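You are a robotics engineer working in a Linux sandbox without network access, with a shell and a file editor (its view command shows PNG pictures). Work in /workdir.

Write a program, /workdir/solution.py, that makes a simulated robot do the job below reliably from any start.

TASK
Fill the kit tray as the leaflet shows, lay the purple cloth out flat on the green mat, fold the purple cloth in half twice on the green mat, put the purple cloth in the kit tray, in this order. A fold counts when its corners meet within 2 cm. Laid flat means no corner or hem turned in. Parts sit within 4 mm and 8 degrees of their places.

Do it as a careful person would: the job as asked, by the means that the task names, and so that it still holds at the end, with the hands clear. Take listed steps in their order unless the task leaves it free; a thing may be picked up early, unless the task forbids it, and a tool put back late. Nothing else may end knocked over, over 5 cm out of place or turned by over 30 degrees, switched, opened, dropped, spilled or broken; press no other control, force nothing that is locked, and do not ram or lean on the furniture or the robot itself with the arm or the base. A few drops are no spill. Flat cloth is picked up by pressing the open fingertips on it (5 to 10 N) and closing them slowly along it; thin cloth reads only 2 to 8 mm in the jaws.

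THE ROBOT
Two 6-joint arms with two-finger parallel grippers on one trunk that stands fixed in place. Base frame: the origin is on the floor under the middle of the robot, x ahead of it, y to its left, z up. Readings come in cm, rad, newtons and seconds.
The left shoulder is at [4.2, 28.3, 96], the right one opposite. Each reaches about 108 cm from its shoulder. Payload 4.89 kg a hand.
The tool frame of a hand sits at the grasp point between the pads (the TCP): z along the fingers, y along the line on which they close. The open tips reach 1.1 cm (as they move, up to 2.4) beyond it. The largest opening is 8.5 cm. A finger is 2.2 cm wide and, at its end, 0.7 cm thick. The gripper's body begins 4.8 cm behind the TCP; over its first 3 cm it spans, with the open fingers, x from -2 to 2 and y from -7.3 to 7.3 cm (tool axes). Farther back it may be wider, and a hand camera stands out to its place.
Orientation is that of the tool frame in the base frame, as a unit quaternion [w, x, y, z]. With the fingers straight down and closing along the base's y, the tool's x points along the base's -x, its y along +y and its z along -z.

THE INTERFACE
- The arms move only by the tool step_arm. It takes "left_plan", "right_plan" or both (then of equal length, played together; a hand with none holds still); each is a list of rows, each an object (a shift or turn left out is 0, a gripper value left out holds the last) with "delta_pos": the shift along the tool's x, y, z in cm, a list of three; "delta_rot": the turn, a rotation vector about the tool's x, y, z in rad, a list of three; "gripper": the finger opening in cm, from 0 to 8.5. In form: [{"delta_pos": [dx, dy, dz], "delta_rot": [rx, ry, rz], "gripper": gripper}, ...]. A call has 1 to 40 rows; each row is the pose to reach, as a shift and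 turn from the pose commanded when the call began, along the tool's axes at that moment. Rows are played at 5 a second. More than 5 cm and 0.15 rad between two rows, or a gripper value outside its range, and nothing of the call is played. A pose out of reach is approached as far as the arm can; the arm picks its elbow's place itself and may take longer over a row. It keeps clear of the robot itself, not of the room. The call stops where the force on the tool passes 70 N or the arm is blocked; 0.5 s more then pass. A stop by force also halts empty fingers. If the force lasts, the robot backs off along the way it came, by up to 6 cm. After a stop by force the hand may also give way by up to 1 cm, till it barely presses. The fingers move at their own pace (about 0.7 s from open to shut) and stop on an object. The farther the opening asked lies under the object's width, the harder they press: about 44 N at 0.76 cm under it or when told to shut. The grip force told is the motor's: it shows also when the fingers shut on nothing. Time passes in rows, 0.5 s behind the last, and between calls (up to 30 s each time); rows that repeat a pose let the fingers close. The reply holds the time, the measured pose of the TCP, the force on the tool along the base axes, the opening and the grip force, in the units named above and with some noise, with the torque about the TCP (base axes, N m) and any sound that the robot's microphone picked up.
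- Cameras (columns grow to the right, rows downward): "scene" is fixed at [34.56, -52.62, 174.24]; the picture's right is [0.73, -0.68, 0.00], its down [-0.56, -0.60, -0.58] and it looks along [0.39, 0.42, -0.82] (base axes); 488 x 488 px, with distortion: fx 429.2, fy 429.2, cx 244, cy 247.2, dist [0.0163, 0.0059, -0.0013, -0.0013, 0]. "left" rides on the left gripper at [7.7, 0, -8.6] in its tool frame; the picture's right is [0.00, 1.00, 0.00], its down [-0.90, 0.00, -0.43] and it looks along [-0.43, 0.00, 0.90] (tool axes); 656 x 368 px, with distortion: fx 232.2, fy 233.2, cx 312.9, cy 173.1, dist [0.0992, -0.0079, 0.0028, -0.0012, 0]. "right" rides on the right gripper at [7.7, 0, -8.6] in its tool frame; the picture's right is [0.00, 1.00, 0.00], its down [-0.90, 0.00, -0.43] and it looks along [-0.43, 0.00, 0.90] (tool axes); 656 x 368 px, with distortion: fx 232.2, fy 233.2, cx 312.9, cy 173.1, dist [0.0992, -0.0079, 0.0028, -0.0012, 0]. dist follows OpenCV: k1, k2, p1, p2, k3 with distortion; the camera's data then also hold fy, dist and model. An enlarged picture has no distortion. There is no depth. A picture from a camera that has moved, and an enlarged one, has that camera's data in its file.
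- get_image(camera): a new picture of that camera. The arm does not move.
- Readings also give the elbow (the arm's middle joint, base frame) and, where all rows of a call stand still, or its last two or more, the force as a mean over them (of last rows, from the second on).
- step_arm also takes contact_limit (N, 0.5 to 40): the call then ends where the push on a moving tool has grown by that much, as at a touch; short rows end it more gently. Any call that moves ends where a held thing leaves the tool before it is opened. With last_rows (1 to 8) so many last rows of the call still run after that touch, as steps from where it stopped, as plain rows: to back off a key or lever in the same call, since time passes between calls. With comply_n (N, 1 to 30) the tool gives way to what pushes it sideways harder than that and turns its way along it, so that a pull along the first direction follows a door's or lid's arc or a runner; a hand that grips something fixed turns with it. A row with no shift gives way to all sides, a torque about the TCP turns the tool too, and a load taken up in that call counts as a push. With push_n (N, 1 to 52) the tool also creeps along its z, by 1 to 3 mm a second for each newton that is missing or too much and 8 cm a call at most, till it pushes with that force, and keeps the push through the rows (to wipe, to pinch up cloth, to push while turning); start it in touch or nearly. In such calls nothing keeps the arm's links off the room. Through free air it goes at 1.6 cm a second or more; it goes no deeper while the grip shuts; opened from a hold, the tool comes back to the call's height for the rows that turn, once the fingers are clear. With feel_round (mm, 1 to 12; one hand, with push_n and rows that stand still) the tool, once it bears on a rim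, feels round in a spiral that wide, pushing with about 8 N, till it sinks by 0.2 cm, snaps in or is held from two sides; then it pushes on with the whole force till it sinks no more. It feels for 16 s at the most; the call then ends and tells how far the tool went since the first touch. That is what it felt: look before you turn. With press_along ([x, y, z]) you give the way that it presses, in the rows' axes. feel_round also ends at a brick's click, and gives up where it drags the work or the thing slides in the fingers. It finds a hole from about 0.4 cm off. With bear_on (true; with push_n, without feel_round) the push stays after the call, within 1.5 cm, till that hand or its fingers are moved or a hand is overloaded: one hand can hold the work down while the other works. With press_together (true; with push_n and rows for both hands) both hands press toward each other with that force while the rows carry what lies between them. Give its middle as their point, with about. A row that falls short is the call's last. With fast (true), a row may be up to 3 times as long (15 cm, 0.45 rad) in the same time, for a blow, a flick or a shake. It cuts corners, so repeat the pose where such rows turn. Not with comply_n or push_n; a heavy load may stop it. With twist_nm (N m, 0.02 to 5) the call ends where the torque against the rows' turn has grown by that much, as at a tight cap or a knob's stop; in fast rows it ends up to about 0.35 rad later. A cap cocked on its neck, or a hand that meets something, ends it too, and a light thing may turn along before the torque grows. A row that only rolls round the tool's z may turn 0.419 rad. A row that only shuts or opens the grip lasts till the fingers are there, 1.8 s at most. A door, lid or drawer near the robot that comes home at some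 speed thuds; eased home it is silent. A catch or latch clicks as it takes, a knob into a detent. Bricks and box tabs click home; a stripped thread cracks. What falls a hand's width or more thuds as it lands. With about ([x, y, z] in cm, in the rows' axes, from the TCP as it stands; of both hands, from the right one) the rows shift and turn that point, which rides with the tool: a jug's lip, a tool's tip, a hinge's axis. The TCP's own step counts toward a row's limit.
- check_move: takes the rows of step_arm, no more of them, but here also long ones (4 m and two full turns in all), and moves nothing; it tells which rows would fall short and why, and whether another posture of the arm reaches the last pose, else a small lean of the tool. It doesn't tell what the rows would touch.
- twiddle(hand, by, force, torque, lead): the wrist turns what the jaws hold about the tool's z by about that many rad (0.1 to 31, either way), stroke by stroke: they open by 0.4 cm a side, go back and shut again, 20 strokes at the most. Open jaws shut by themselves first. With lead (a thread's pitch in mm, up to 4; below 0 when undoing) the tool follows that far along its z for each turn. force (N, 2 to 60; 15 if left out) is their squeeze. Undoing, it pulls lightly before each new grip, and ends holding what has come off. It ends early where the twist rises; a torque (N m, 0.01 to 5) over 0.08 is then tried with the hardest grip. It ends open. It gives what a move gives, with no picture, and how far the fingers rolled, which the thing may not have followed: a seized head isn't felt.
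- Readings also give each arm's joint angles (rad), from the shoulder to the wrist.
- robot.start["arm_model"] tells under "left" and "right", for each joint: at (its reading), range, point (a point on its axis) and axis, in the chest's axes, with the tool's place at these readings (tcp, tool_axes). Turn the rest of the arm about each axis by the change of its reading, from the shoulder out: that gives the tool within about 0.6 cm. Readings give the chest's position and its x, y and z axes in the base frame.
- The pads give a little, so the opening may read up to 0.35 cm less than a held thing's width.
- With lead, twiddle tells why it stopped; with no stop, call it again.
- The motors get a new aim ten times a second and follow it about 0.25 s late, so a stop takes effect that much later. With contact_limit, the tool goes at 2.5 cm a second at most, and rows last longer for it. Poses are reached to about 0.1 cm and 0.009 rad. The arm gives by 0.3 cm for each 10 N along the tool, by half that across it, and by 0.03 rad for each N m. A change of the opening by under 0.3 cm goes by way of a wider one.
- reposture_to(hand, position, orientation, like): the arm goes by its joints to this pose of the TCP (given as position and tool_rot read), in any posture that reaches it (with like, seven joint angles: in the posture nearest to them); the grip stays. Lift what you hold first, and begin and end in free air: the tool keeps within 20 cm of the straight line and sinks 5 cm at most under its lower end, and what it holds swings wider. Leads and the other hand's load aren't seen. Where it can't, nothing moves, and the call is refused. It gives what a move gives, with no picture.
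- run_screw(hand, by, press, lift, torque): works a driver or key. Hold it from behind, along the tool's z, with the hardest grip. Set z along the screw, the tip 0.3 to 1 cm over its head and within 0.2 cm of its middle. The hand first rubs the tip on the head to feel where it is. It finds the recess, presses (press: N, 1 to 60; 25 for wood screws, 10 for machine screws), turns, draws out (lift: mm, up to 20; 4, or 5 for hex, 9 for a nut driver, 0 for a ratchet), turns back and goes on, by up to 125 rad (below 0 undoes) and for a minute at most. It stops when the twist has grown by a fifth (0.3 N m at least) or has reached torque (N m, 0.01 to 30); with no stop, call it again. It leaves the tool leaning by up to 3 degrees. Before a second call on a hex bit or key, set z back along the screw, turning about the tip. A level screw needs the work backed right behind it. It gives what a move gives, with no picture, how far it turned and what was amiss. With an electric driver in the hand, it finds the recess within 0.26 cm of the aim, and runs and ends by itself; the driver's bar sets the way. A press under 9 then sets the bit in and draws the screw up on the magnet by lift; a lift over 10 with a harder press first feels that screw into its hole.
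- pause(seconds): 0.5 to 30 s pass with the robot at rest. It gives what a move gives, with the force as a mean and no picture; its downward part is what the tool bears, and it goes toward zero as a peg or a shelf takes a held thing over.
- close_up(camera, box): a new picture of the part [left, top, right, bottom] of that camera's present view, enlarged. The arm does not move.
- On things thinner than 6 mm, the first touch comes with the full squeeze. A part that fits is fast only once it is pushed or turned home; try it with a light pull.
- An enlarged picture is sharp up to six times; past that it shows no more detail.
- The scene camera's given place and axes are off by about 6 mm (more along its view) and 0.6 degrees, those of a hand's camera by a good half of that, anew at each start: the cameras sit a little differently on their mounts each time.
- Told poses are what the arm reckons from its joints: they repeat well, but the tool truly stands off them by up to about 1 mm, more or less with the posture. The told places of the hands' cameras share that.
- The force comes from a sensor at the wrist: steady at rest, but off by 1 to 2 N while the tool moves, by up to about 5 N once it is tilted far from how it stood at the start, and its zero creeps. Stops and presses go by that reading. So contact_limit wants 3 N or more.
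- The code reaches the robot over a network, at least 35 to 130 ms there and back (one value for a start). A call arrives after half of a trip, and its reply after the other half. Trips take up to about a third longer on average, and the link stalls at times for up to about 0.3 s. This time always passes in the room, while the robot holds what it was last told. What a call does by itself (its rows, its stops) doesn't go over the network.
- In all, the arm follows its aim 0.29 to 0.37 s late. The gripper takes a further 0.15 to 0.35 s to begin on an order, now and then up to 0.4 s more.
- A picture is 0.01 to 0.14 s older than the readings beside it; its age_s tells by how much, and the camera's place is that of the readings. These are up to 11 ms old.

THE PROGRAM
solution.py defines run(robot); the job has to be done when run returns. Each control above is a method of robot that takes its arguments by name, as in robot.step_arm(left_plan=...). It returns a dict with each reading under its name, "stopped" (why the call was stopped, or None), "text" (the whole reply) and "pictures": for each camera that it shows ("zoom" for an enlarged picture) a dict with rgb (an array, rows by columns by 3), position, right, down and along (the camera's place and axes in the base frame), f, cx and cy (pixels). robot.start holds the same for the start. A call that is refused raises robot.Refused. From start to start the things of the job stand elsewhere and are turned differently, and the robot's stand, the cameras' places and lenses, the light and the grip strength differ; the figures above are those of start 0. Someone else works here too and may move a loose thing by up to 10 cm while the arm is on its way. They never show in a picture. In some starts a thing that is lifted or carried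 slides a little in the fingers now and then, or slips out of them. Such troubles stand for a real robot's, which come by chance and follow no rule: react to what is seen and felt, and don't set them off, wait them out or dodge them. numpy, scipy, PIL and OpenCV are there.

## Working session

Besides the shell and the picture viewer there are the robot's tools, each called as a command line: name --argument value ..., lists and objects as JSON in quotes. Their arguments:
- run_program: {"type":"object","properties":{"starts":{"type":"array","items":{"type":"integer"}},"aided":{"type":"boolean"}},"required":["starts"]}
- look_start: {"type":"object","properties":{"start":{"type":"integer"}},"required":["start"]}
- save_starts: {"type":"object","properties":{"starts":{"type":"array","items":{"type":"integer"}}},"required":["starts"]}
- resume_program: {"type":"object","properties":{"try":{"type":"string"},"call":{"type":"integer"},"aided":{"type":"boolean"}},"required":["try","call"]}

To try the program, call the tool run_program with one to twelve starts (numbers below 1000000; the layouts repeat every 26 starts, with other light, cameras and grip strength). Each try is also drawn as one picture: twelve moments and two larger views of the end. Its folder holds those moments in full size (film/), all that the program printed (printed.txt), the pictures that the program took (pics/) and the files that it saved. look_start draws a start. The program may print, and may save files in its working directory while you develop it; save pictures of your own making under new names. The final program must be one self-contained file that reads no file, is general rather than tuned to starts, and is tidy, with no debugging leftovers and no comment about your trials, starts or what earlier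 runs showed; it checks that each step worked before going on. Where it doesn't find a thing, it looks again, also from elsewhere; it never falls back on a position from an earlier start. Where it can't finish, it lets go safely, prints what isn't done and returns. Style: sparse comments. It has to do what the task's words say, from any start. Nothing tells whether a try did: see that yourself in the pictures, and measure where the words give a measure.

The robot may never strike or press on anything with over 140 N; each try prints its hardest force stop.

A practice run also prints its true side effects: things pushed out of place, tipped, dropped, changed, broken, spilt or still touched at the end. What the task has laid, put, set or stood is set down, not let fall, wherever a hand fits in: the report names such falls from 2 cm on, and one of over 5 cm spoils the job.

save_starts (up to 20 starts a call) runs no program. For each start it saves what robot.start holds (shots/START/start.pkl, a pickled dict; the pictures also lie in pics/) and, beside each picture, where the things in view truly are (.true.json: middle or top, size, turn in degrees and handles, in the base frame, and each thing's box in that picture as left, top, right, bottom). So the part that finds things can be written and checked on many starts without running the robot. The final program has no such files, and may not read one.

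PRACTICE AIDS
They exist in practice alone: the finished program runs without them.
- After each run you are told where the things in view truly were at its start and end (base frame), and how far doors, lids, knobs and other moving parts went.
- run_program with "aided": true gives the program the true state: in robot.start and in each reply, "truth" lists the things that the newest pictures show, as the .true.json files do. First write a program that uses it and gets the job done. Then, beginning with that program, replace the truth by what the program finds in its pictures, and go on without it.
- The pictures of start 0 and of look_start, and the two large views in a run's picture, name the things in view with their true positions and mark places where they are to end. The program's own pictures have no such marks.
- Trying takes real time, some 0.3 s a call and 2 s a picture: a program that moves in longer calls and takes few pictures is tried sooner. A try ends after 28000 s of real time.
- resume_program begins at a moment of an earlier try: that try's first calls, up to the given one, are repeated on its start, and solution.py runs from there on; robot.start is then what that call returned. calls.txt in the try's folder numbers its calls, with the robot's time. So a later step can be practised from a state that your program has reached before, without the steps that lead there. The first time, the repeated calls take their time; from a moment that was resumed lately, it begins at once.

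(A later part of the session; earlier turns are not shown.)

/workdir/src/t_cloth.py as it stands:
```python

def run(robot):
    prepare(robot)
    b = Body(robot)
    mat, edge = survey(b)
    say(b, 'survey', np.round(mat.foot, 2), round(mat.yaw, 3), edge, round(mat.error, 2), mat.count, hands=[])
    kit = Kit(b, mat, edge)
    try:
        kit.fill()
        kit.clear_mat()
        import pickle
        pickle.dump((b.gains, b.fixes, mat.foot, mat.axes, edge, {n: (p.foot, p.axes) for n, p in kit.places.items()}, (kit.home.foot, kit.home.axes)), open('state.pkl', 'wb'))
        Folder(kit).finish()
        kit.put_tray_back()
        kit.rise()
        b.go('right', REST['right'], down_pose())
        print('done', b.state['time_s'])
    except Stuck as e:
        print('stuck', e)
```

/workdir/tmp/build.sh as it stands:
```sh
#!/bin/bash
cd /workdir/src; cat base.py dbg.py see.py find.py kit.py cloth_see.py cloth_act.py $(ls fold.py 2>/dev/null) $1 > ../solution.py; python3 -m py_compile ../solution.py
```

```bash
cd /workdir && cat src/kit.py
```

```text
PART_GRIP, BLOCK_GRIP, WALL_GRIP = 5.6, 4.4, 4.0
HOVER = {"tray": 30.0}


def hand_shape(width):
    """Rows of x, y, z and radius, in the tool's frame, that cover the hand at an opening; the pads come first."""
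    half, tip = width / 2, np.sqrt(5.7 ** 2 - (width / 2 - 0.5) ** 2) - 3.3
    finger = [(x, half + 0.35, tip - z, 0.45) for x in (-0.7, 0.7) for z in (0.4, 1.6, 2.8)]
    finger += [(0, half + 1.3, tip - 4.4, 1.4), (0, half / 2 + 3.4, -4.5, 1.6), (0, 4.3 + width / 10, -7, 2.2), (0, 1.5, -7, 2.2)]
    return np.array([(x, side * y, z, radius) for x, y, z, radius in finger for side in (1, -1)] + [(7.9, 0, -9.5, 2.2), (0, 0, -11, 4.0), (0, 0, -15, 5.5)])


def thing_shape(name):
    size = SIZES[name]
    if name in PARTS:
        return np.array([[0, 0, z, size[0] / 2] for z in np.linspace(1.5, size[2] - 1, 4)])
    corners = box_corners(size)[:4]
    return np.array([[*point[:2], 2.0, 0.0] for k in range(4) for point in np.linspace(corners[k - 1], corners[k], 16)])


def placed(shape, position, rot):
    return np.column_stack([position + shape[:, :3] @ rot.T, shape[:, 3]])


def moved_with(position, rot, start, end):
    """A pose after it has gone along with a thing from one place to another."""
    change = end.axes @ start.axes.T
    return end.foot + change @ (position - start.foot), change @ rot


def distances(name, place, points):
    size, local = SIZES[name], place.local(points)
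    if name in PARTS:
        beside = np.linalg.norm(local[:, :2], axis=1) - size[0] / 2
    else:
        beside = np.linalg.norm(np.maximum(np.abs(local[:, :2]) - size[:2] / 2, 0), axis=1)
    if name == "tray":
        beside = np.maximum(beside, 10.5 - np.abs(local[:, :2] - [0, COMPARTMENT]).max(1))
    return np.hypot(np.maximum(beside, 0), np.maximum(np.abs(local[:, 2] - size[2] / 2) - size[2] / 2, 0))


class Kit:
    """The right hand's work on the tray, the foam block and the parts."""

    def __init__(self, body, mat, edge):
        self.body, self.reach, self.mat, self.level, self.edge = body, body.reach["right"], mat, mat.foot[2], edge
        self.area = [edge, mat.foot[1] - 85], [edge + 55, mat.foot[1] + 25]
        self.places, self.packed, self.fallen, self.home, self.in_hand = {}, [], set(), None, None

    def pose(self):
        return self.body.p("right"), self.body.r("right")

    def go(self, position=None, rot=None, grip=None, **options):
        return self.body.go("right", position, rot, grip, **options)

    def open(self, width):
        self.body.step(right_plan=[{"gripper": float(width)}])

    def reaches(self, position, rot):
        return abs(pose_angles(rot)[0]) < 2.7 and all(self.reach.allows(position + z * UP, rot) for z in (0, 8))

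    def room(self, spheres, besides=()):
        """The least distance from spheres to the things whose places are known."""
        return min([(distances(name, place, spheres[:, :3]) - spheres[:, 3]).min() for name, place in self.places.items() if name not in besides] + [np.inf])

    def hand_room(self, position, rot, width, besides):
        spheres = placed(hand_shape(width), position, rot)
        return min(self.room(spheres, besides), (spheres[12:, 2] - spheres[12:, 3]).min() - self.level)

    def rise(self):
        position = self.pose()[0]
        if position[2] < self.level + 17:
            self.go(at(position, self.level + 18))

    def hover(self, point, height):
        yaw = self.reach.bearing(point)
        position = at(point[:2] - 3 * heading(yaw)[:2], self.level + height)
        while self.reach.leaning(position, yaw, most=0.5) is None:
            position = position - 2 * heading(yaw)
        self.rise()
        self.go(position, self.reach.leaning(position, yaw), 8.5, speed=24)

    def loose(self):
        return [name for name in ("block", *PARTS) if name not in self.packed]

    def note(self, name, place):
        """Note a thing's place; what is packed goes along with the tray."""
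        if name == "tray" and self.packed:
            place = resting(Place(place.foot, self.places[name].yaw + wrap(place.yaw - self.places[name].yaw, np.pi)), self.mat)
            for packed in self.packed:
                self.places[packed] = Place(*moved_with(self.places[packed].foot, self.places[packed].axes, self.places["tray"], place))
        self.places[name] = place

    def scan(self, names):
        """Take a picture; gives it, and the rough places that it shows for the things."""
        camera, seen = self.body.picture("right"), {}
        for name in names:
            places = spot(camera, name, self.level, *self.area, self.places.get("tray"), name in self.fallen)
            if places:
                seen[name] = places
                log('   scan', versus(self.body, name, places[0]))  #DBG
                if name not in self.places or (name != "tray" and np.linalg.norm(places[0].foot - self.places[name].foot) > 2):
                    self.places[name] = places[0]
        return camera, seen

    def search(self, names, first=0):
        """Look over the table from one lookout after another until the things have been seen."""
        seen = {}
        for x, y in np.roll([(8, -36), (25, -54), (9, -62), (23, -20)], -first, 0):
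            self.hover(np.array([self.edge + x, self.mat.foot[1] + y]), 44)
            seen.update(self.scan(names)[1])
            if len(seen) == len(names):
                break
        return seen

    def locate(self, name, others=()):
        """A thing's exact place, from a picture above it; if it is no longer there it is searched for."""
        rough = self.places.get(name)
        for attempt in range(6):
            rough = rough or self.search([name], attempt).get(name, [None])[0]
            if rough is not None:
                self.hover(rough(SIZES[name][2] / 2 * UP), HOVER.get(name, 20.0))
                camera, seen = self.scan(dict.fromkeys([name, *others]))
                if name in seen and all(np.linalg.norm(place.foot - rough.foot) > 6 for place in seen[name]):
                    rough = seen[name][0]
                    continue
                place = max((measure(camera, name, place, self.mat) for place in seen.get(name, [rough])), key=lambda place: place.support)
                say(self.body, 'locate', versus(self.body, name, place), hands=[])  #DBG
                if place.support > 0.55:
                    self.note(name, place)
                    return self.places[name]
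            rough = None
            self.fallen.add(name)
        raise Stuck(f"the {TITLES[name]} was not found")

    def target(self, name):
        """Where the leaflet has a thing, by the places of the tray and of the block in it."""
        if name == "block":
            return Place(self.places["tray"]([0, SLOT, FLOOR]), self.places["tray"].axes)
        return Place(self.places["block"]([PARTS[name].hole, 0, BLOCK_SIZE[2] - HOLE_DEPTH]), self.places["block"].axes)

    def grip_poses(self, name, place):
        """(cost, lean, position, orientation) of the ways to take a thing that the arm reaches."""
        bearing = self.reach.bearing(place.foot)
        if not place.upright:
            for half in (0, np.pi):
                for lean in np.arange(-0.9, 0.5, 0.15):
                    rot = down_pose(wrap(angle_of(place.axes[:, 2]) + half), lean)
                    position = at(place([0, 0, 3.2]), place.foot[2] - PARTS[name].radius + 0.4) - tip_offset(rot)
                    if self.reaches(position, rot):
                        yield 0.5 * abs(lean), lean, position, rot
            return
        if name == "block":
            ways = [(place([offset, 0, BLOCK_GRIP]), wrap(place.yaw + half), 0.15 * abs(offset)) for offset in np.arange(-8, 8.1, 2) for half in (0, np.pi)]
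        else:
            ways = [(place([0, 0, PART_GRIP]), bearing + off, 0.0) for off in np.arange(-2.1, 2.11, 0.15)]
        for position, yaw, cost in ways:
            for lean in np.arange(0, 0.8, 0.04):
                rot = place.axes @ turn(-place.yaw * UP) @ down_pose(yaw, lean, yaw + np.pi * (np.cos(yaw - bearing) < 0))
                if self.reaches(position, rot):
                    yield cost + 4 * lean + 0.25 * abs(wrap(yaw - bearing)), lean, position, rot
                    break

    def grips(self, name, place):
        """The ways to take a thing at a place for which the hand has room, the best first."""
        found = []
        for cost, lean, position, rot in self.grip_poses(name, place):
            view = self.room(np.column_stack([np.linspace(place.foot + 2 * UP, position + rot @ [7.7, 0, -16], 9)[1:5], np.zeros(4)]), [name])
            for spare in (1.0, 0.6):
                width = SIZES[name][1] + 2 * spare
                room = self.hand_room(position, rot, width, [name])
                if room > 0.1:
                    found.append(SimpleNamespace(cost=cost + 2 * max(1.5 - room, 0) + 0.4 * max(1.5 - view, 0) - spare, position=position, rot=rot, width=width, lean=lean))
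                    break
        return sorted(found, key=lambda grip: grip.cost)

    def direct_grip(self, name, place):
        """The best upright grip with which a thing can go straight to its place in the tray, or None."""
        for grip in self.grips(name, place) if place.upright else ():
            if grip.lean == 0 and (name in PARTS or self.reaches(*moved_with(grip.position, grip.rot, place, self.target(name)))):
                return grip
        return None

    def free_spots(self, name, place, margin):
        """Points of the bare table within easy reach, the nearest to a thing first."""
        points = [np.array([x, y, self.level]) for x in np.arange(self.edge + 6, self.edge + 38, 3.0) for y in self.mat.foot[1] - np.arange(22, 72, 3.0)]
        points = [point for point in points if self.reach.allows(point + 14 * UP, down_pose(), 2.0) and self.room(np.array([[*(point + UP), 0]]), [name]) > margin]
        tray = self.places["tray"]
        return sorted((point for point in points if (np.abs(tray.local(point))[:2] > TRAY_SIZE[:2] / 2).any()), key=lambda point: np.linalg.norm(point - place.foot))

    def stages(self, name, place, point):
        """The places at a point of the table that bring a thing a step nearer to being packed, the best first."""
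        if name == "block":
            return [Place(point, place.yaw + yaw) for yaw in (0, 0.6, -0.6, 1.2, -1.2)]
        if place.upright:
            return [Place(point, place.axes)]
        stood = turn(np.pi / 2 * unit(np.cross(place.axes[:, 2], UP))) @ place.axes
        return [Place(point, turn((self.reach.bearing(point) + off - angle_of(place.axes[:, 2])) * UP) @ stood) for off in (0, 0.6, -0.6)]

    def staging(self, name, place):
        """A grip for a thing that cannot go straight to the tray, and a free place from which it can."""
        grips = self.grips(name, place)
        for margin in (7.0, 4.5, 2.5) if grips else ():
            for point in self.free_spots(name, place, margin + 1.5)[:40]:
                for stage in self.stages(name, place, point):
                    shape = placed(thing_shape(name), stage.foot, stage.axes)
                    if shape[:, 0].min() < self.edge + 3 or self.room(shape, [name]) < margin:
                        continue
                    for grip in grips:
                        end = moved_with(grip.position, grip.rot, place, stage)
                        if end[1][2, 2] < -0.55 and self.reaches(*end) and self.hand_room(*end, grip.width, [name]) > 1:
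                            if self.direct_grip(name, stage):
                                return grip, stage
                            break
        if not place.upright:
            for point in self.free_spots(name, place, 11)[:60]:
                for side in (1.2, -1.2):
                    stage = place.changed(point + PARTS[name].radius * UP - place.foot, (self.reach.bearing(point) + side - angle_of(place.axes[:, 2])) * UP)
                    for grip in grips:
                        end = moved_with(grip.position, grip.rot, place, stage)
                        if self.reaches(*end) and self.hand_room(*end, grip.width, [name]) > 1 and any(later.lean < -0.8 and later.rot[:, 2] @ stage.axes[:, 2] < 0 for later in self.grips(name, stage)):
                            return grip, stage
        raise Stuck(f"no way was found to take the {TITLES[name]}")

    def look_closely(self, name, place, spans, up_to=np.inf):
        camera = self.body.close_up("right", place(box_corners(SIZES[name] + 2)))
        place = fit_block([camera], place, spans=spans) if name == "block" else fit_part(camera, place, name, up_to, spans)
        say(self.body, 'close look', versus(self.body, name, place), hands=[])  #DBG
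        return place

    def pick(self, name, grip):
        """Take a thing, looking again on the way down; False if it has moved or is not in the fingers."""
        planned = self.places[name]
        say(self.body, 'grip', np.round(np.degrees([pose_angles(grip.rot)[0], grip.lean])), round(grip.cost, 2), grip.width, hands=[])  #DBG
        self.go(at(grip.position, self.level + 19), grip.rot, grip.width, speed=24)
        self.go(at(grip.position, self.level + 14))
        place = self.look_closely(name, planned, (0.6, 0.3, 0.12))
        if place.support < 0.45:
            return False
        position, rot = moved_with(grip.position, grip.rot, planned, place)
        self.go(at(position, self.level + 13.5), rot)
        if self.go(position, speed=12, contact_limit=4):
            say(self.body, 'barred', hands=['right'])  #DBG
            return False
        last = self.look_closely(name, place, (0.4, 0.15), 3.0 if place.upright else np.inf)
        if last.support < 0.35 or np.linalg.norm(last.foot - place.foot) > 0.6:
            return False
        self.open(0)
        say(self.body, 'gripped', hands=['right'])  #DBG
        if not self.holds(name):
            self.open(grip.width)
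            return False
        self.places[name], (position, rot) = place, self.pose()
        centred = rot.T @ (place.foot - position) * [1, 0, 1]
        self.in_hand = centred, rot.T @ place.axes
        return True

    def holds(self, name):
        return abs(self.body.opening("right") - SIZES[name][1]) < 0.6

    def carried(self):
        position, rot = self.pose()
        return Place(position + rot @ self.in_hand[0], rot @ self.in_hand[1])

    def look_at_held(self, name, also=np.zeros((0, 3))):
        """Measure how the thing sits in the fingers; gives the picture."""
        expected = self.carried()
        camera = self.body.close_up("right", np.vstack([expected(box_corners(SIZES[name] + [1, 1, 0])), also]))
        if name == "block":
            place = fit_block([camera], expected, loose=(1, 1, 1, 0.1, 0.1, 0.05), spans=(0.8, 0.4, 0.2, 0.1))
        else:
            place = fit_part(camera, expected, name, 3.0, (0.8, 0.25, 0.1))
        position, rot = self.pose()
        say(self.body, 'held', versus(self.body, name, place), 'moved', np.round(rot.T @ (place.foot - expected.foot), 2), np.round(np.degrees(rot.T @ turn_vector(place.axes @ expected.axes.T)), 1), hands=[])  #DBG
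        if place.support > 0.45:
            self.in_hand = rot.T @ (place.foot - position), rot.T @ place.axes
        return camera

    def bring(self, name, place, height, **options):
        """Move the held thing to so high over a place."""
        position, rot = moved_with(*self.pose(), self.carried(), place)
        stopped = self.go(position + height * (place.axes[:, 2] if place.upright else UP), rot, **options)
        if not self.holds(name):
            say(self.body, 'SLIPPED', hands=['right'])  #DBG
            raise Slipped
        return stopped

    def bring_over(self, name, place):
        """Lift the held thing clear of what lies on its way, and carry it over a place."""
        start = self.carried()
        way = np.linspace(start.foot, place.foot, 30)[:, :2]
        near = [other for other in self.places if other != name and np.linalg.norm(way - self.places[other].foot[:2], axis=1).min() < 9 + (SIZES[name][0] + SIZES[other][0]) / 2]
        top = max([self.level + 4.5] + [self.places[other].foot[2] + SIZES[other][2] for other in near]) + (2.0 if start.upright else 5.0)
        self.bring(name, start, max(top - start.foot[2], 0), speed=12)
        self.bring(name, place, top - place.foot[2], speed=16)

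    def release(self, name):
        self.open(SIZES[name][1] + 1.4)
        self.go(at(self.pose()[0], self.level + 15), speed=12)

    def set_down(self, name, place):
        self.bring_over(name, place)
        if name == "block":
            self.look_at_held(name)
        if not self.bring(name, place, 2.5, speed=12, contact_limit=4):
            self.bring(name, place, -1.5, speed=2, contact_limit=3)
        say(self.body, 'set down', np.round(self.carried().foot, 2), hands=['right'])  #DBG
        self.places[name] = place
        self.release(name)

    def feel_in(self, name, place, force):
        """Feel round for the opening on whose rim the held thing stands; gives its height over its place."""
        self.body.step(right_plan=[{}] * 3, push_n=force, feel_round=4)
        say(self.body, 'felt', np.round(place.local(self.carried().foot), 2), hands=['right'])  #DBG
        if not self.holds(name):
            raise Slipped
        return place.local(self.carried().foot)[2]

    def insert_block(self):
        slot = self.target("block")
        self.bring_over("block", slot)
        self.bring("block", slot, 5.0, speed=10, contact_limit=4)
        self.look_at_held("block")
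        self.bring("block", slot, 4.2, speed=6)
        self.bring("block", slot, 4.0)
        lowest = max(TRAY_SIZE[2] - FLOOR + 2.1 - self.in_hand[0][2], -0.3)
        self.bring("block", slot, lowest, speed=2, contact_limit=4)
        height = slot.local(self.carried().foot)[2]
        say(self.body, 'lowered', round(height, 2), hands=['right'])  #DBG
        return height < 1.6 or self.feel_in("block", slot, 8) < 1.6

    def hole_for(self, name):
        """The part's hole, turned so that the fingers close across the block."""
        hole = self.target(name)
        along = self.reach.bearing(hole.foot) + wrap(hole.yaw - self.reach.bearing(hole.foot), np.pi)
        return Place(hole.foot, hole.axes @ turn((self.carried().yaw + along - pose_angles(self.pose()[1])[0] - hole.yaw) * UP))

    def insert_part(self, name):
        hole = self.hole_for(name)
        self.bring_over(name, hole)
        self.bring(name, hole, HOLE_DEPTH + 2.8, speed=10, contact_limit=4)
        before = self.carried()
        camera = self.look_at_held(name, hole(box_corners(np.array([8, 8, HOLE_DEPTH]))[4:]))
        block = fit_block([camera], self.places["block"], self.loose(), (1, 1, 0, 0, 0, 0.01), (0.4, 0.2, 0.08))
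        say(self.body, 'hole', versus(self.body, 'block', block), np.round(block.foot - self.places['block'].foot, 2), hands=[])  #DBG
        if block.support < 0.15 or np.linalg.norm(self.carried().foot - before.foot) > 0.35:
            return False
        self.places["block"] = block
        hole = self.hole_for(name)
        self.bring(name, hole, HOLE_DEPTH + 1.3, speed=6, contact_limit=4)
        self.bring(name, hole, HOLE_DEPTH + 1.1, contact_limit=4)
        self.bring(name, hole, -0.8, speed=2, contact_limit=4)
        height = hole.local(self.carried().foot)[2]
        say(self.body, 'lowered', round(height, 2), hands=['right'])  #DBG
        return height < 0.6 or self.feel_in(name, hole, 10) < 1.3

    def confirm(self, name):
        """Whether the pictures show a thing in its place in the tray."""
        self.places[name] = target = self.target(name)
        if name in PARTS:
            camera = self.body.close_up("right", target(box_corners(SIZES[name] + 2)))
            say(self.body, 'confirm', shows_part(camera, target, name), versus(self.body, name, target), hands=[])  #DBG
            return shows_part(camera, target, name)
        cameras = []
        for side in (-7, 7):
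            self.hover(target.foot + side * heading(self.reach.bearing(target.foot) + np.pi / 2), 22)
            cameras.append(self.body.close_up("right", target(box_corners(BLOCK_SIZE + 2))))
        self.places[name] = place = fit_block(cameras, target, loose=(1, 1, 0.5, 0, 0, 0.1), spans=(0.5, 0.25, 0.1), outer=False)
        say(self.body, 'confirm', versus(self.body, name, place), np.round(target.local(place.foot), 2), hands=[])  #DBG
        return place.support > 0.5 and np.abs(target.local(place.foot)).max() < 0.6

    def pack(self, name):
        for _ in range(10):
            place = self.locate(name, self.loose())
            grip, stage = self.direct_grip(name, place), None
            if grip is None:
                grip, stage = self.staging(name, place)
            try:
                if not self.pick(name, grip):
                    continue
                if stage is not None:
                    self.set_down(name, stage)
                    continue
                if self.insert_block() if name == "block" else self.insert_part(name):
                    self.release(name)
                    if self.confirm(name):
                        return self.packed.append(name)
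                else:
                    self.set_down(name, Place(*moved_with(self.carried().foot, self.carried().axes, Place(*self.pose()), Place(grip.position, grip.rot))))
                self.ready_tray()
            except Slipped:
                self.fallen.add(name)
                del self.places[name]
                self.rise()
                self.body.robot.pause(seconds=2)
        raise Stuck(f"the {TITLES[name]} is not in its place")

    def fill(self):
        self.search(["tray", *self.loose()])
        self.ready_tray()
        self.pack("block")
        while self.loose():
            if any(name not in self.places for name in self.loose()):
                self.search(self.loose())
            self.pack(min(self.loose(), key=lambda name: min([grip.cost for grip in self.grips(name, self.places[name])] + [50]) if name in self.places else 99))

    def ready_tray(self):
        """Find the tray, and pull it nearer if its holes would lie beyond the upright hand's reach."""
        tray = self.locate("tray", self.loose())
        shifts = sorted((np.array([x, y, 0]) for x in np.arange(-18, 0.1) for y in np.arange(-10, 6.1)), key=np.linalg.norm)
        for margin in (1.5, 0.5):
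            for shift in shifts:
                if all(self.reach.allows(tray([x, SLOT, 13.5]) + shift, down_pose(), max(margin, 0.5) if shift.any() else 0.3) for x in (-7.6, 7.82)):
                    outline = placed(thing_shape("tray"), tray.foot + shift, tray.axes)
                    if not shift.any():
                        return
                    if outline[:, 0].min() > self.edge - 6 and self.room(outline, ["tray", *self.packed]) > margin:
                        return self.move_tray(tray.changed(shift))
        raise Stuck("the tray is out of reach")

    def tray_stations(self, tray, goal, outward):
        """(place, lift) on the tray's way; to get on to the mat, the wall facing outward leads with a corner and is lifted."""
        stations = [(resting(goal, self.mat), 0.0)]
        if overlap(tray, self.mat) > 1 or overlap(goal, self.mat) < -1:
            return stations
        for swing in (0, 0.25, -0.25):
            entry = Place(goal.foot, tray.yaw + swing)
            corners = box_corners(TRAY_SIZE)[:4]
            ahead, own = entry(corners)[:, 1], corners @ heading(outward) > 0
            if ahead[own].max() > ahead[~own].max() + 4.2:
                entry = entry.changed([0, -max(overlap(entry, self.mat) - 2.5, 0), 0])
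                return [(tray, 1.2), (entry, 1.2), (resting(entry, self.mat), 0.0)] + stations
        return None

    def wall_grip(self, tray, goal):
        """The best grip on a wall of the tray's large compartment, and the hand's poses from there to the goal."""
        walls = [((x, 0.11 - TRAY_SIZE[1] / 2), -np.pi / 2) for x in (0, -4, 4, -8, 8)]
        walls += [((side * (TRAY_SIZE[0] / 2 - 0.11), y), np.pi * (side < 0)) for side in (1, -1) for y in (2, -2, -6, -10)]
        found, way = [], unit(goal.foot - tray.foot)
        for point, outward in walls:
            stations = self.tray_stations(tray, goal, outward)
            for yaw in wrap(tray.yaw + outward + np.array([1, -1]) * np.pi / 2) if stations else ():
                for lean in (0, 0.15, 0.3):
                    rot = down_pose(yaw, lean, yaw + np.pi * (np.cos(yaw - self.reach.bearing(tray.foot)) < 0))
                    position = tray([*point, WALL_GRIP - TIP]) - TIP * rot[:, 2]
                    poses = [(position, rot)] + [moved_with(position, rot, tray, place.changed(lift * UP)) for place, lift in stations]
                    room = min(self.hand_room(position, rot, 2.6, ["tray"]), self.hand_room(*poses[-1], 2.6, ["tray", *self.packed]))
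                    if room > 0.5 and all(self.reaches(*pose) for pose in poses):
                        lever = abs(np.cross(position - tray([0, 2, 0]), way)[2])
                        found.append((0.05 * lever - way @ heading(tray.yaw + outward) + 0.1 * abs(yaw) + 3 * lean + max(2 - room, 0), poses))
                        break
        if not found:
            raise Stuck("no wall of the tray can be taken")
        return min(found, key=lambda grip: grip[0])[1]

    def move_tray(self, goal):
        """Take the tray by a wall and slide it to a place on the table."""
        for _ in range(5):
            tray = self.places["tray"]
            if np.linalg.norm(goal.foot - tray.foot) < 1.2 and abs(wrap(goal.yaw - tray.yaw)) < 0.12:
                return
            (position, rot), *poses = self.wall_grip(tray, goal)
            say(self.body, 'wall', np.round(tray.local(position), 1), round(np.degrees(pose_angles(rot)[0])), len(poses), hands=[])  #DBG
            self.go(at(position, self.level + 20), rot, 2.6, speed=24)
            self.go(position + 11 * UP)
            if not self.go(position, contact_limit=4):
                self.open(0)
                say(self.body, 'wall gripped', hands=['right'])  #DBG
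                if self.body.opening("right") > 0.1:
                    self.home = self.home or tray
                    self.body.move({"right": [(*pose, None) for pose in poses]}, speed=2.5, contact_limit=15)
                    say(self.body, 'wall moved', hands=['right'])  #DBG
                    self.note("tray", resting(Place(*moved_with(tray.foot, tray.axes, Place(position, rot), Place(*self.pose()))), self.mat))
                self.open(2.6)
            self.locate("tray")
        raise Stuck("the tray could not be moved")

    def aside(self, tray):
        corners = tray(box_corners(TRAY_SIZE)) - tray.foot
        return Place([self.edge + 3 - corners[:, 0].min(), min(self.mat.foot[1] - 32, -22) - corners[:, 1].max(), self.level], tray.yaw)

    def clear_mat(self):
        """Slide the tray aside so that the cloth has room."""
        self.move_tray(self.aside(self.locate("tray")))

    def put_tray_back(self):
        self.locate("tray")
        self.move_tray(self.home or self.places["tray"])
```

```bash
cd /workdir && cat src/cloth_see.py && tmp/build.sh t_cloth.py && wc solution.py
```

```text
def purple_mask(rgb):
    r, g, b = np.moveaxis(smooth(rgb) + 4, -1, 0)
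    mask = cv2.morphologyEx(((b > 1.19 * g) & (r > g) & (b - g > 8)).astype(np.uint8), cv2.MORPH_OPEN, np.ones((3, 3), np.uint8))
    return cv2.morphologyEx(mask, cv2.MORPH_CLOSE, np.ones((3, 3), np.uint8))


class Outline:
    """The cloth's outline on the table, counter-clockwise, with its salient points."""

    def __init__(self, points):
        if cv2.contourArea(points.astype(np.float32), oriented=True) < 0:
            points = points[::-1]
        run = np.concatenate([[0], np.cumsum(np.linalg.norm(np.diff(points, axis=0, append=points[:1]), axis=1))])
        even = np.arange(0, run[-1], 0.1)
        self.points = np.column_stack([np.interp(even, run[:-1], points[:, k], period=run[-1]) for k in (0, 1)])
        contour = self.points.astype(np.float32)
        moments = cv2.moments(contour)
        self.area = moments["m00"]
        self.centre = np.array([moments["m10"], moments["m01"]]) / self.area
        self.tips = self.find_tips()

    def find_tips(self):
        def sides(span):
            back, ahead = np.roll(self.points, span, 0) - self.points, np.roll(self.points, -span, 0) - self.points
            return np.arctan2(ahead[:, 1], ahead[:, 0]), np.arctan2(back[:, 1], back[:, 0])

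        def opening(span):
            ahead, back = sides(span)
            return (back - ahead) % (2 * np.pi)

        wide, close = opening(40), opening(12)
        sharp = 0.6 * wide + 0.4 * close
        tips = []
        for i in np.flatnonzero((sharp == minimum_filter1d(sharp, 71, mode="wrap")) & (sharp < 2.65)):
            tips.append(SimpleNamespace(index=i, point=self.points[i], angle=wide[i], close=close[i], inward=heading(sides(40)[0][i] + wide[i] / 2)[:2]))
        return tips

    def between(self, first, second):
        """How far the outline from one tip to the next lies outside their chord, point by point."""
        part = np.roll(self.points, -first.index, 0)[:(second.index - first.index) % len(self.points)]
        along = unit(second.point - first.point)
        return (part - first.point) @ np.array([along[1], -along[0]])

    def straight_run(self, tip, way):
        """A place shortly before the end of the straight side that leaves a tip, or None if it is short."""
        order = (tip.index + way * np.arange(min(320, len(self.points) // 2))) % len(self.points)
        part, count = self.points[order], 30
        for count in range(30, len(part), 5):
            along = unit(part[count] - part[10])
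            if np.abs((part[10:count] - part[10]) @ np.array([along[1], -along[0]])).max() > 0.8:
                break
        if count < 160:
            return None
        along = way * unit(part[count - 25] - part[count - 60])
        return SimpleNamespace(index=order[count - 35], point=part[count - 35], inward=np.array([-along[1], along[0]]))

    def inside(self, point):
        return cv2.pointPolygonTest(self.points.astype(np.float32), (float(point[0]), float(point[1])), True)

    def quad(self):
        """Corners of the four straight sides that fit best, and the outline's largest step off them."""
        corners = cv2.boxPoints(cv2.minAreaRect(self.points.astype(np.float32))).astype(float)
        if cv2.contourArea(corners.astype(np.float32), oriented=True) < 0:
            corners = corners[::-1]
        for _ in range(3):
            along = np.array([unit(v) for v in np.roll(corners, -1, 0) - corners])
            off = np.abs(np.einsum("nkj,kj->nk", self.points[:, None] - corners, along[:, ::-1] * [1, -1]))
            lines = []
            for k in range(4):
                near = self.points[off.argmin(1) == k]
                if len(near) < 20:
                    return corners, np.inf
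                lines.append(cv2.fitLine(near.astype(np.float32), cv2.DIST_HUBER, 0.2, 0.01, 0.01).ravel().astype(float))
            for k in range(4):
                a, b = lines[k - 1], lines[k]
                steps = np.linalg.lstsq(np.column_stack([a[:2], -b[:2]]), b[2:] - a[2:], rcond=None)[0]
                corners[k] = a[2:] + steps[0] * a[:2]
        return corners, off.min(1).max()


def cloth_outline(camera, level):
    mask = purple_mask(camera.rgb)
    contours = cv2.findContours(mask, cv2.RETR_EXTERNAL, cv2.CHAIN_APPROX_NONE)[0]
    if not contours:
        return None
    pixels = max(contours, key=cv2.contourArea)[:, 0].astype(float)
    if len(pixels) < 60:
        return None
    outline = Outline(camera.on_level(gaussian_filter1d(pixels, 1.2, axis=0, mode="wrap"), level)[:, :2])
    outline.whole = bool(np.all(pixels > 1) and np.all(pixels < np.array(mask.shape[::-1]) - 2))
    return outline if outline.area > 30 else None
  1840  11872 100570 solution.py
```

```bash
cd /workdir && cat src/see.py src/find.py
```

```text
MAT_SIZE = np.array([36.0, 36.0, 0.2])
TABLE_RGB = np.array([122.0, 100.0, 70.0])


def smooth(rgb, sigma=1.0):
    return cv2.GaussianBlur(rgb.astype(np.float32), (0, 0), sigma)


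def tints(rgb):
    """Red and blue against green, as logarithms, and green itself."""
    r, g, b = np.moveaxis(np.asarray(rgb, float) + 4, -1, 0)
    return np.log(r / g), np.log(b / g), g


def is_mat(rgb):
    red, blue, _ = tints(rgb)
    return (red < -0.22) & (blue < -0.08) & (blue > -0.55)


def is_table(rgb):
    red, blue, _ = tints(rgb)
    return (red > 0.04) & (red < 0.42) & (blue < -0.17) & (blue > -0.62)


def white_balance(rgb):
    """Gains that give the table its usual colour."""
    image = smooth(rgb[:rgb.shape[0] // 2], 2)
    red, blue, _ = tints(image)
    table = (red > 0.04) & (red < 0.45) & (blue < red - 0.38) & (blue > red - 0.75)
    return TABLE_RGB / np.median(image[table], 0) if table.sum() > 500 else np.ones(3)


def sample(image, pixels):
    pixels = np.clip(pixels, -9, 9999).astype(np.float32)
    return cv2.remap(image, pixels[..., 0], pixels[..., 1], cv2.INTER_LINEAR, borderValue=(np.nan,) * 3)


def colours_at(camera, points):
    """The colours at points, and whether each is in view past the open fingers."""
    colours, local = sample(camera.image, camera.project(points)), (points - camera.position) @ camera.axes
    across, down = np.abs(local[..., 0]) / np.maximum(local[..., 2], 1e-3), local[..., 1] / np.maximum(local[..., 2], 1e-3)
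    free = (down < 0.14) | ((across < 0.3) & (down < 0.6)) | (across > 0.3 + 1.75 * down)
    return np.nan_to_num(colours), free & np.isfinite(colours).all(-1) & (across < 1.5)


class Place:
    """Where a thing is: the middle of its foot and its axes, or for a level thing its yaw."""

    def __init__(self, foot, axes=0.0):
        self.foot, self.axes = np.array(foot, float), axes if np.ndim(axes) else turn(axes * UP)
        self.yaw, self.upright = angle_of(self.axes[:, 0]), self.axes[2, 2] > 0.7

    def __call__(self, points):
        return self.foot + np.asarray(points, float) @ self.axes.T

    def local(self, points):
        return (np.asarray(points, float) - self.foot) @ self.axes

    def changed(self, shift, twist=(0, 0, 0)):
        return Place(self.foot + shift, turn(twist) @ self.axes)


def box_corners(size):
    return np.array([[x, y, z] for z in (0, 1) for x, y in ((-0.5, -0.5), (0.5, -0.5), (0.5, 0.5), (-0.5, 0.5))]) * size


def box_edges(size, spacing=0.5):
    """For an eye in the box's frame: points of its silhouette, their tangents and ways out."""
    def edges(eye):
        corners, lines = box_corners(size), []
        facing = [np.cross(corners[k] - corners[k - 1 & 3], UP) @ (eye - corners[k]) > 0 for k in range(4)]
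        for k in range(4):
            first, last = corners[[k - 1 & 3, k]] + size[2] * UP * (not facing[k])
            count = int(np.linalg.norm(last - first) / spacing)
            lines.append(np.column_stack([np.linspace(first, last, count + 2)[1:-1], np.tile(unit(last - first), (count, 1))]))
        return np.vstack(lines)
    return edges


def find_edges(camera, place, edges, span, slope, sides=None):
    """Local points, picture normals and the pixels at which their edges are seen within span (cm)."""
    lines = edges(place.local(camera.position))
    points = place(lines[:, :3])
    pixels = camera.project(points)
    along = camera.project(place(lines[:, :3] + 0.05 * lines[:, 3:])) - pixels
    normals = along[:, ::-1] * [-1, 1] / np.maximum(np.linalg.norm(along, axis=1, keepdims=True), 1e-9)
    reach = max(2.0, span * camera.matrix[0, 0] / np.linalg.norm(place.foot - camera.position))
    steps = np.arange(-reach - 4, reach + 4.01, 0.5)
    profiles = sample(camera.image, pixels[:, None] + steps[:, None] * normals[:, None])
    seen = np.isfinite(profiles).all((1, 2)) & ((points - camera.position) @ camera.axes[:, 2] > 3)
    strength = slope(gaussian_filter1d(np.nan_to_num(profiles), 1.6, axis=1, order=1))
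    rows, best = np.arange(len(pixels)), strength[:, 8:-8].argmax(1) + 8
    before, peak, after = (strength[rows, best + k] for k in (-1, 0, 1))
    offsets = steps[best] + 0.25 * (before - after) / np.minimum(before - 2 * peak + after, -1e-6)
    seen &= (peak > 1.0) & (peak >= before) & (peak >= after)
    if sides is not None:
        seen &= sides(np.nan_to_num(profiles[rows, best - 7]), np.nan_to_num(profiles[rows, best + 7]))
    return SimpleNamespace(points=lines[seen, :3], normals=normals[seen], pixels=(pixels + offsets[:, None] * normals)[seen], strength=peak[seen], tried=len(lines))


def misses(camera, place, found):
    return ((camera.project(place(found.points)) - found.pixels) * found.normals).sum(1)


def fit_place(cameras, place, edges, slope, loose=(2, 2, 0, 0, 0, 0.2), spans=(1.2, 0.5, 0.2), sides=None):
    """The place whose edges fit the pictures best; support tells the share of edges that were found there."""
    start, loose = place, np.array(loose, float)
    change = np.zeros(6)
    for span in spans:
        found = [find_edges(camera, place, edges, span, slope, sides) for camera in cameras]
        scales = [np.linalg.norm(place.foot - camera.position) / camera.matrix[0, 0] for camera in cameras]

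        def errors(values):
            moved = start.changed(*(values * loose).reshape(2, 3))
            return np.concatenate([scale * misses(camera, moved, seen) for camera, seen, scale in zip(cameras, found, scales)] + [0.02 * values])

        change = least_squares(errors, change, loss="cauchy", f_scale=0.15 * span).x
        place = start.changed(*(change * loose).reshape(2, 3))
    place.support = (np.abs(errors(change)[:-6]) < max(0.08, 0.7 * max(scales))).sum() / sum(seen.tried for seen in found)
    return place


def calibrate(views, mat):
    """The mat's place and each hand camera's error on its mount, from the mat's edges in views of (hand, camera)."""
    loose = np.array([5, 5, 5, 0.2] + ([0.35] * 3 + [0.007] * 3) * 2)
    edges, values = box_edges(MAT_SIZE, 0.7), np.zeros(16)

    def unpack(values):
        scaled = values * loose
        return mat.changed(scaled[:3], scaled[3] * UP), {"left": scaled[4:10], "right": scaled[10:]}

    def errors(values):
        place, fixes = unpack(values)
        return np.concatenate([misses(camera.fixed(fixes[hand]), place, seen) for (hand, camera), seen in zip(views, found)] + [0.5 * values])

    for span, scale in ((2.2, 3.0), (1.0, 1.0), (0.4, 0.5)):
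        place, fixes = unpack(values)
        found = [find_edges(camera.fixed(fixes[hand]), place, edges, span, lambda slope: slope @ [1, -0.8, 0], lambda inner, outer: is_mat(inner) & is_table(outer))
                 for hand, camera in views]
        values = least_squares(errors, values, loss="soft_l1", f_scale=scale).x
    place, fixes = unpack(values)
    place.error, place.count = np.median(np.abs(errors(values))), sum(len(seen.points) for seen in found)
    return place, fixes


class Map:
    """A level grid over the table, and pictures as seen on it from above."""

    def __init__(self, low, high, step=0.5):
        self.step = step
        self.points = np.stack(np.meshgrid(*[np.arange(first, last, step) for first, last in zip(low, high)], indexing="ij"), -1)

    def seen(self, camera, z):
        return colours_at(camera, np.concatenate([self.points, np.full(self.points.shape[:2] + (1,), z)], -1))

    def rectangle(self, camera, size, level, evidence):
        """The likeliest place of a box, from evidence between -1 and 1 for each colour, with a score up to 1."""
        image, free = self.seen(camera, level + 0.65 * size[2])
        votes, half = (free * evidence(image)).astype(np.float32), np.ceil(np.linalg.norm(size[:2]) / 2 + 3)
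        span = np.arange(-half, half + 0.01, self.step)
        grid, best = np.stack(np.meshgrid(span, span, indexing="ij"), -1), None
        for yaw in np.arange(0, np.pi, 0.06):
            beyond = (np.abs(grid @ turn(yaw * UP)[:2, :2]) - size[:2] / 2).max(-1)
            inner, ring = beyond < 0, (beyond > 0.5) & (beyond < 2.5)
            scores = cv2.filter2D(votes, -1, (0.6 * inner / inner.sum() - 0.4 * ring / ring.sum()).astype(np.float32), borderType=cv2.BORDER_CONSTANT)
            cell = np.unravel_index(scores.argmax(), scores.shape)
            if best is None or scores[cell] > best.score:
                best = Place(at(self.points[cell], level), yaw)
                best.score = scores[cell]
        return best


def guess_mat(camera):
    """The mat's rough place; its known size tells how far below the camera it lies."""
    mask = cv2.morphologyEx(is_mat(camera.image).astype(np.uint8), cv2.MORPH_OPEN, np.ones((3, 3), np.uint8))
    contours = cv2.findContours(mask, cv2.RETR_EXTERNAL, cv2.CHAIN_APPROX_NONE)[0]
    if mask.sum() < 2000:
        return None
    corners = camera.on_level(max(contours, key=cv2.contourArea)[:, 0], camera.position[2] - 50)
    middle, sides, _ = cv2.minAreaRect(corners[:, :2].astype(np.float32))
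    middle = camera.position + (at(middle, camera.position[2] - 50) - camera.position) * MAT_SIZE[0] / max(sides)
    mat = Map(middle[:2] - 32, middle[:2] + 32).rectangle(camera, MAT_SIZE, middle[2], lambda rgb: 1.0 * is_mat(rgb) - is_table(rgb))
    return Place(mat.foot, wrap(mat.yaw, np.pi / 2)) if mat.score > 0.5 else None


def table_edge(camera, mat):
    """How far ahead the table begins."""
    strip = Map(mat.foot[:2] - [45, 15], mat.foot[:2] + [-MAT_SIZE[0] / 2, 15], 0.25)
    image, free = strip.seen(camera, mat.foot[2])
    floor = (free & ~is_table(image) & ~is_mat(image)).mean(1) > 0.6
    floor = np.convolve(floor, np.ones(8), "full")[:len(floor)] == 8
    return strip.points[np.flatnonzero(floor)[-1] + 1, 0, 0] if floor[:-1].any() and not floor[-1] else mat.foot[0] - MAT_SIZE[0] / 2


def survey(body):
    """Find the mat and the table's edge, and learn each hand camera's colour cast and its error on its mount."""
    mat = None
    for x, y in ((66, 22), (72, 8), (66, 36)):
        body.move({hand: [((x, y - 50 * (hand == "right"), 120), down_pose(0, 0.1), 8.5)] for hand in HANDS}, speed=24)
        views = []
        for hand in HANDS:
            camera = body.picture(hand)
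            gains = white_balance(camera.rgb)
            body.gains[hand], camera.image = body.gains[hand] * gains, (camera.image * gains).astype(np.float32)
            views.append((hand, camera))
        mat = guess_mat(views[0][1]) or guess_mat(views[1][1])
        if mat is not None:
            break
    if mat is None:
        raise Stuck("the green mat was not found")
    body.go("right", REST["right"], down_pose(), speed=24)
    for hand in HANDS:
        for x, y, z, yaw, lean in ((-12, 2, 36, 0, 0.1), (-8, 0, 24, 1.4, 0), (-8, 0, 24, -1.4, 0), (-4, 0, 20, 0, 0.55), (-16, 0, 18, -0.4, -0.3), (-6, 0, 26, -2.3, 0.2)):
            body.go(hand, mat.foot + [x, OUTWARD[hand] * y, z], down_pose(OUTWARD[hand] * yaw, lean), speed=24)
            views.append((hand, body.picture(hand)))
        body.go(hand, REST[hand], down_pose(), speed=24)
    mat, body.fixes = calibrate(views, mat)
    if mat.count < 300 or mat.error > 1.0:
        raise Stuck("the mat's edges were not made out")
    return mat, table_edge(views[0][1].fixed(body.fixes["left"]), mat)


TRAY_SIZE, BLOCK_SIZE = np.array([21.6, 28.0, 3.4]), np.array([20.7, 5.4, 4.2])
SLOT, DIVIDER, COMPARTMENT, FLOOR, WALL, HOLE_DEPTH = 10.88, 7.86, -3.02, 0.3, 0.22, 2.5
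PARTS = {
    "blue": SimpleNamespace(radius=1.5, body=6.0, band=2.0, top=(0.7, 9.7), hole=-7.6, tint=lambda red, blue: np.minimum(np.minimum(5 * (blue - red) - 0.4, 10 * blue + 0.6), -12 * red)),
    "green": SimpleNamespace(radius=1.5, body=6.0, band=2.0, top=(1.05, 8.3), hole=-2.2, tint=lambda red, blue: np.minimum(-5 * red - 0.25, -7 * blue - 2.8)),
    "yellow": SimpleNamespace(radius=1.2, body=5.8, band=5.2, top=(1.3, 7.2), hole=3.0, tint=lambda red, blue: np.minimum(-5 * blue - 3.5, 3.5 - 10 * np.abs(red - 0.25))),
    "red": SimpleNamespace(radius=1.2, body=4.5, band=4.0, top=(1.2, 7.9), hole=7.82, tint=lambda red, blue: 5 * red - 2.75),
}
TITLES = {"tray": "kit tray", "block": "foam block", "blue": "blue spray bottle", "green": "green refill bottle", "yellow": "yellow swab tube", "red": "red lens brush"}
SIZES = {"tray": TRAY_SIZE, "block": BLOCK_SIZE, **{name: np.array([2 * part.radius, 2 * part.radius, part.top[1]]) for name, part in PARTS.items()}}


def arc(radius, z, middle, half, x=0.0):
    angles = middle + np.linspace(-half, half, int(12 * half) + 2)
    cos, sin = np.cos(angles), np.sin(angles)
    return np.column_stack([x + radius * cos, radius * sin, z + 0 * cos, -sin, cos, 0 * cos])


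def part_edges(name, up_to):
    """The outline of a part's foot, flanks and lid, up to a height."""
    part = PARTS[name]

    def edges(eye):
        toward, half = angle_of(eye), np.arccos(min(part.radius / np.linalg.norm(eye[:2]), 0.95))
        lines = [arc(part.radius, 0.03, toward + np.pi * (eye[2] < 0), 0.9 * half)]
        for side in (1, -1):
            lines.append([[*(part.radius * heading(toward + side * half))[:2], z, 0, 0, side] for z in np.arange(0.3, part.body - 0.2, 0.25)])
        if name != "red":
            lines.append(arc(part.top[0] - 0.02, part.top[1] - 0.02, toward + np.pi * (eye[2] > part.top[1]), 1.5))
        lines = np.vstack(lines)
        return lines[lines[:, 2] <= up_to]
    return edges


def block_edges(holes=PARTS, outer=True):
    def edges(eye):
        rings = [arc(PARTS[name].radius + 0.07, BLOCK_SIZE[2], 0, 3.05, PARTS[name].hole) for name in holes]
        return np.vstack(rings + [box_edges(BLOCK_SIZE)(eye)] * outer)
    return edges


def rim_lines(eye):
    """The middle lines of the tops of the tray's walls and of its divider."""
    half_x, half_y, _ = (TRAY_SIZE - WALL) / 2
    return np.array([[x, y, TRAY_SIZE[2], 1, 0, 0] for x in np.arange(-10, 10.1, 0.5) for y in (-half_y, DIVIDER, half_y)]
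                    + [[x, y, TRAY_SIZE[2], 0, 1, 0] for y in np.arange(-13, 13.1, 0.5) for x in (-half_x, half_x)])


def any_step(slope):
    return np.linalg.norm(slope, axis=-1)


def brighter_out(slope):
    return 2 * slope[..., 0]


def bright_line(slope):
    return -1.5 * np.gradient(slope[..., 1], axis=1)


def is_dark(rgb):
    red, blue, green = tints(rgb)
    return (np.abs(red) < 0.22) & (blue > -0.21) & (blue < 0.25) & (green < 0.72 * TABLE_RGB[1])


def is_white(rgb):
    red, blue, green = tints(rgb)
    return (np.abs(red) < 0.14) & (blue > -0.24) & (blue < 0.15) & (green > 0.66 * TABLE_RGB[1])


def colour_of(name, rgb):
    return np.clip(PARTS[name].tint(*tints(rgb)[:2]), 0, 1)


def spot_part(area, camera, name, level, tray, axes):
    """The likeliest place of a part along one of the axes: its colour where it belongs, none beside it, its lid on top."""
    part, radius = PARTS[name], PARTS[name].radius
    image, free = area.seen(camera, level + 1.0)
    near = cv2.dilate((free & (colour_of(name, image) > 0.5)).astype(np.uint8), np.ones((int(5 / area.step),) * 2, np.uint8)) > 0
    if tray is not None:
        near &= np.abs((np.abs((area.points - tray.foot[:2]) @ tray.axes[:2, :2]) - TRAY_SIZE[:2] / 2).max(-1)) > 0.8
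    cells, best = np.flatnonzero(near)[:20000], None
    if not len(cells):
        return None
    own = [(radius, 0, z) for z in np.linspace(0.7, part.band, 3)]
    own += [(*(1.25 * heading(angle))[:2], 6.35) for angle in (-1.0, -0.3, 0.3, 1.0)] if part.band < 3 else [(0.8 * radius, side * 0.6 * radius, part.band / 2) for side in (1, -1)]
    marks = np.array(own + [(radius + 0.4, 0, -0.7), (0, radius + 0.8, 1.5), (0, -radius - 0.8, 1.5), (0, 0, part.top[1] - 0.4)])
    for axis in axes:
        feet = np.column_stack([area.points.reshape(-1, 2)[cells], np.full(len(cells), level + radius * (1 - axis[2]))])
        across = np.cross(axis, camera.position - feet)
        across /= np.linalg.norm(across, axis=1, keepdims=True)
        colours, free = colours_at(camera, feet[:, None] + marks[:, :1] * np.cross(across, axis)[:, None] + marks[:, 1:2] * across[:, None] + marks[:, 2:] * axis)
        colour, lid, scores = free * colour_of(name, colours), colours[:, -1], np.zeros(near.shape, np.float32)
        scores.flat[cells] = 0.75 * (colour[:, :-4].mean(1) - colour[:, -4:].mean(1)) + 0.25 * (free[:, -1] & (is_dark(lid) | (is_white(lid) & (name != "red"))))
        rank = cv2.GaussianBlur(scores, (0, 0), 0.25 / area.step).flat[cells]
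        if best is None or rank.max() > best.rank:
            best = Place(feet[rank.argmax()], turn(np.pi / 2 * np.cross(UP, axis)))
            best.rank, best.score = rank.max(), scores.flat[cells[rank.argmax()]]
    return best


def spot(camera, name, level, low, high, tray=None, fallen=False):
    """Rough places that a thing may have within a part of the table, the likeliest first."""
    if name == "tray":
        places = [Map(low, high).rectangle(camera, TRAY_SIZE, level, lambda rgb: np.where(is_table(rgb) | is_mat(rgb), -1.0, 0.6 + 0.4 * is_white(rgb)))]
    elif name == "block":
        places = [Map(low, high).rectangle(camera, BLOCK_SIZE, level, lambda rgb: 2.0 * is_dark(rgb) - 1)]
    else:
        ways = [[UP]] + [[heading(angle) for angle in np.arange(0, 6.2, 0.2)]] * fallen
        places = [spot_part(Map(low, high, 0.25), camera, name, level, tray, axes) for axes in ways]
    return sorted((place for place in places if place is not None and place.score > 0.6), key=lambda place: -place.score)


def overlap(tray, mat):
    """How far the tray reaches over the mat's right edge."""
    return tray(box_corners(TRAY_SIZE))[:4, 1].max() - (mat.foot[1] - MAT_SIZE[1] / 2)


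def resting(tray, mat):
    """The tray as it rests on the table, and on the mat's edge where it reaches over that."""
    tray = Place(at(tray.foot, mat.foot[2]), tray.yaw)
    half, over = tray(box_corners(TRAY_SIZE))[:, 1].max() - tray.foot[1], overlap(tray, mat)
    slope = MAT_SIZE[2] / max(2 * half - over, half) * (over > 0)
    return tray.changed(slope * half * UP, (slope, 0, 0))


def fit_tray(camera, place, mat, spans=(1.6, 0.7, 0.25)):
    return fit_place([camera], resting(place, mat), rim_lines, bright_line, spans=spans)


def fit_block(cameras, place, holes=PARTS, loose=(1, 1, 0, 0, 0, 0.1), spans=(0.4, 0.15), outer=True):
    return fit_place(cameras, place, block_edges(holes, outer), brighter_out, loose, spans)


def fit_part(camera, place, name, up_to=np.inf, spans=(0.7, 0.3, 0.12)):
    return fit_place([camera], place, part_edges(name, up_to), any_step, (2, 2, 0, 0, 0, 0 if place.upright else 0.3), spans)


def shows_part(camera, place, name):
    """Whether a part's colour is seen on its upper half at a place."""
    part, toward = PARTS[name], angle_of(place.local(camera.position))
    rings = ((1.3, 6.25), (1.2, 6.5)) if part.band < 3 else ((part.radius, part.band - 0.8), (part.radius, part.band))
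    points = np.array([arc(radius, z, toward, 0.8)[:, :3] for radius, z in rings])
    return colour_of(name, np.nan_to_num(sample(camera.image, camera.project(place(points))))).mean() > 0.5


def measure(camera, name, rough, mat):
    """The exact place of a thing on the table, from its rough one."""
    if name == "tray":
        return max((fit_tray(camera, rough.changed([x, 0, 0], half * UP), mat) for x in (0, -2, -4) for half in (0, np.pi)), key=lambda fitted: fitted.support)
    if name == "block":
        place = fit_place([camera], rough, box_edges(BLOCK_SIZE), brighter_out, spans=(1.5, 0.6, 0.2))
        return max((fit_block([camera], place.changed(shift * place.axes[:, 0], half * UP)) for shift in (-0.8, 0, 0.8) for half in (0, np.pi)), key=lambda fitted: fitted.support)
    return fit_part(camera, rough, name)
```

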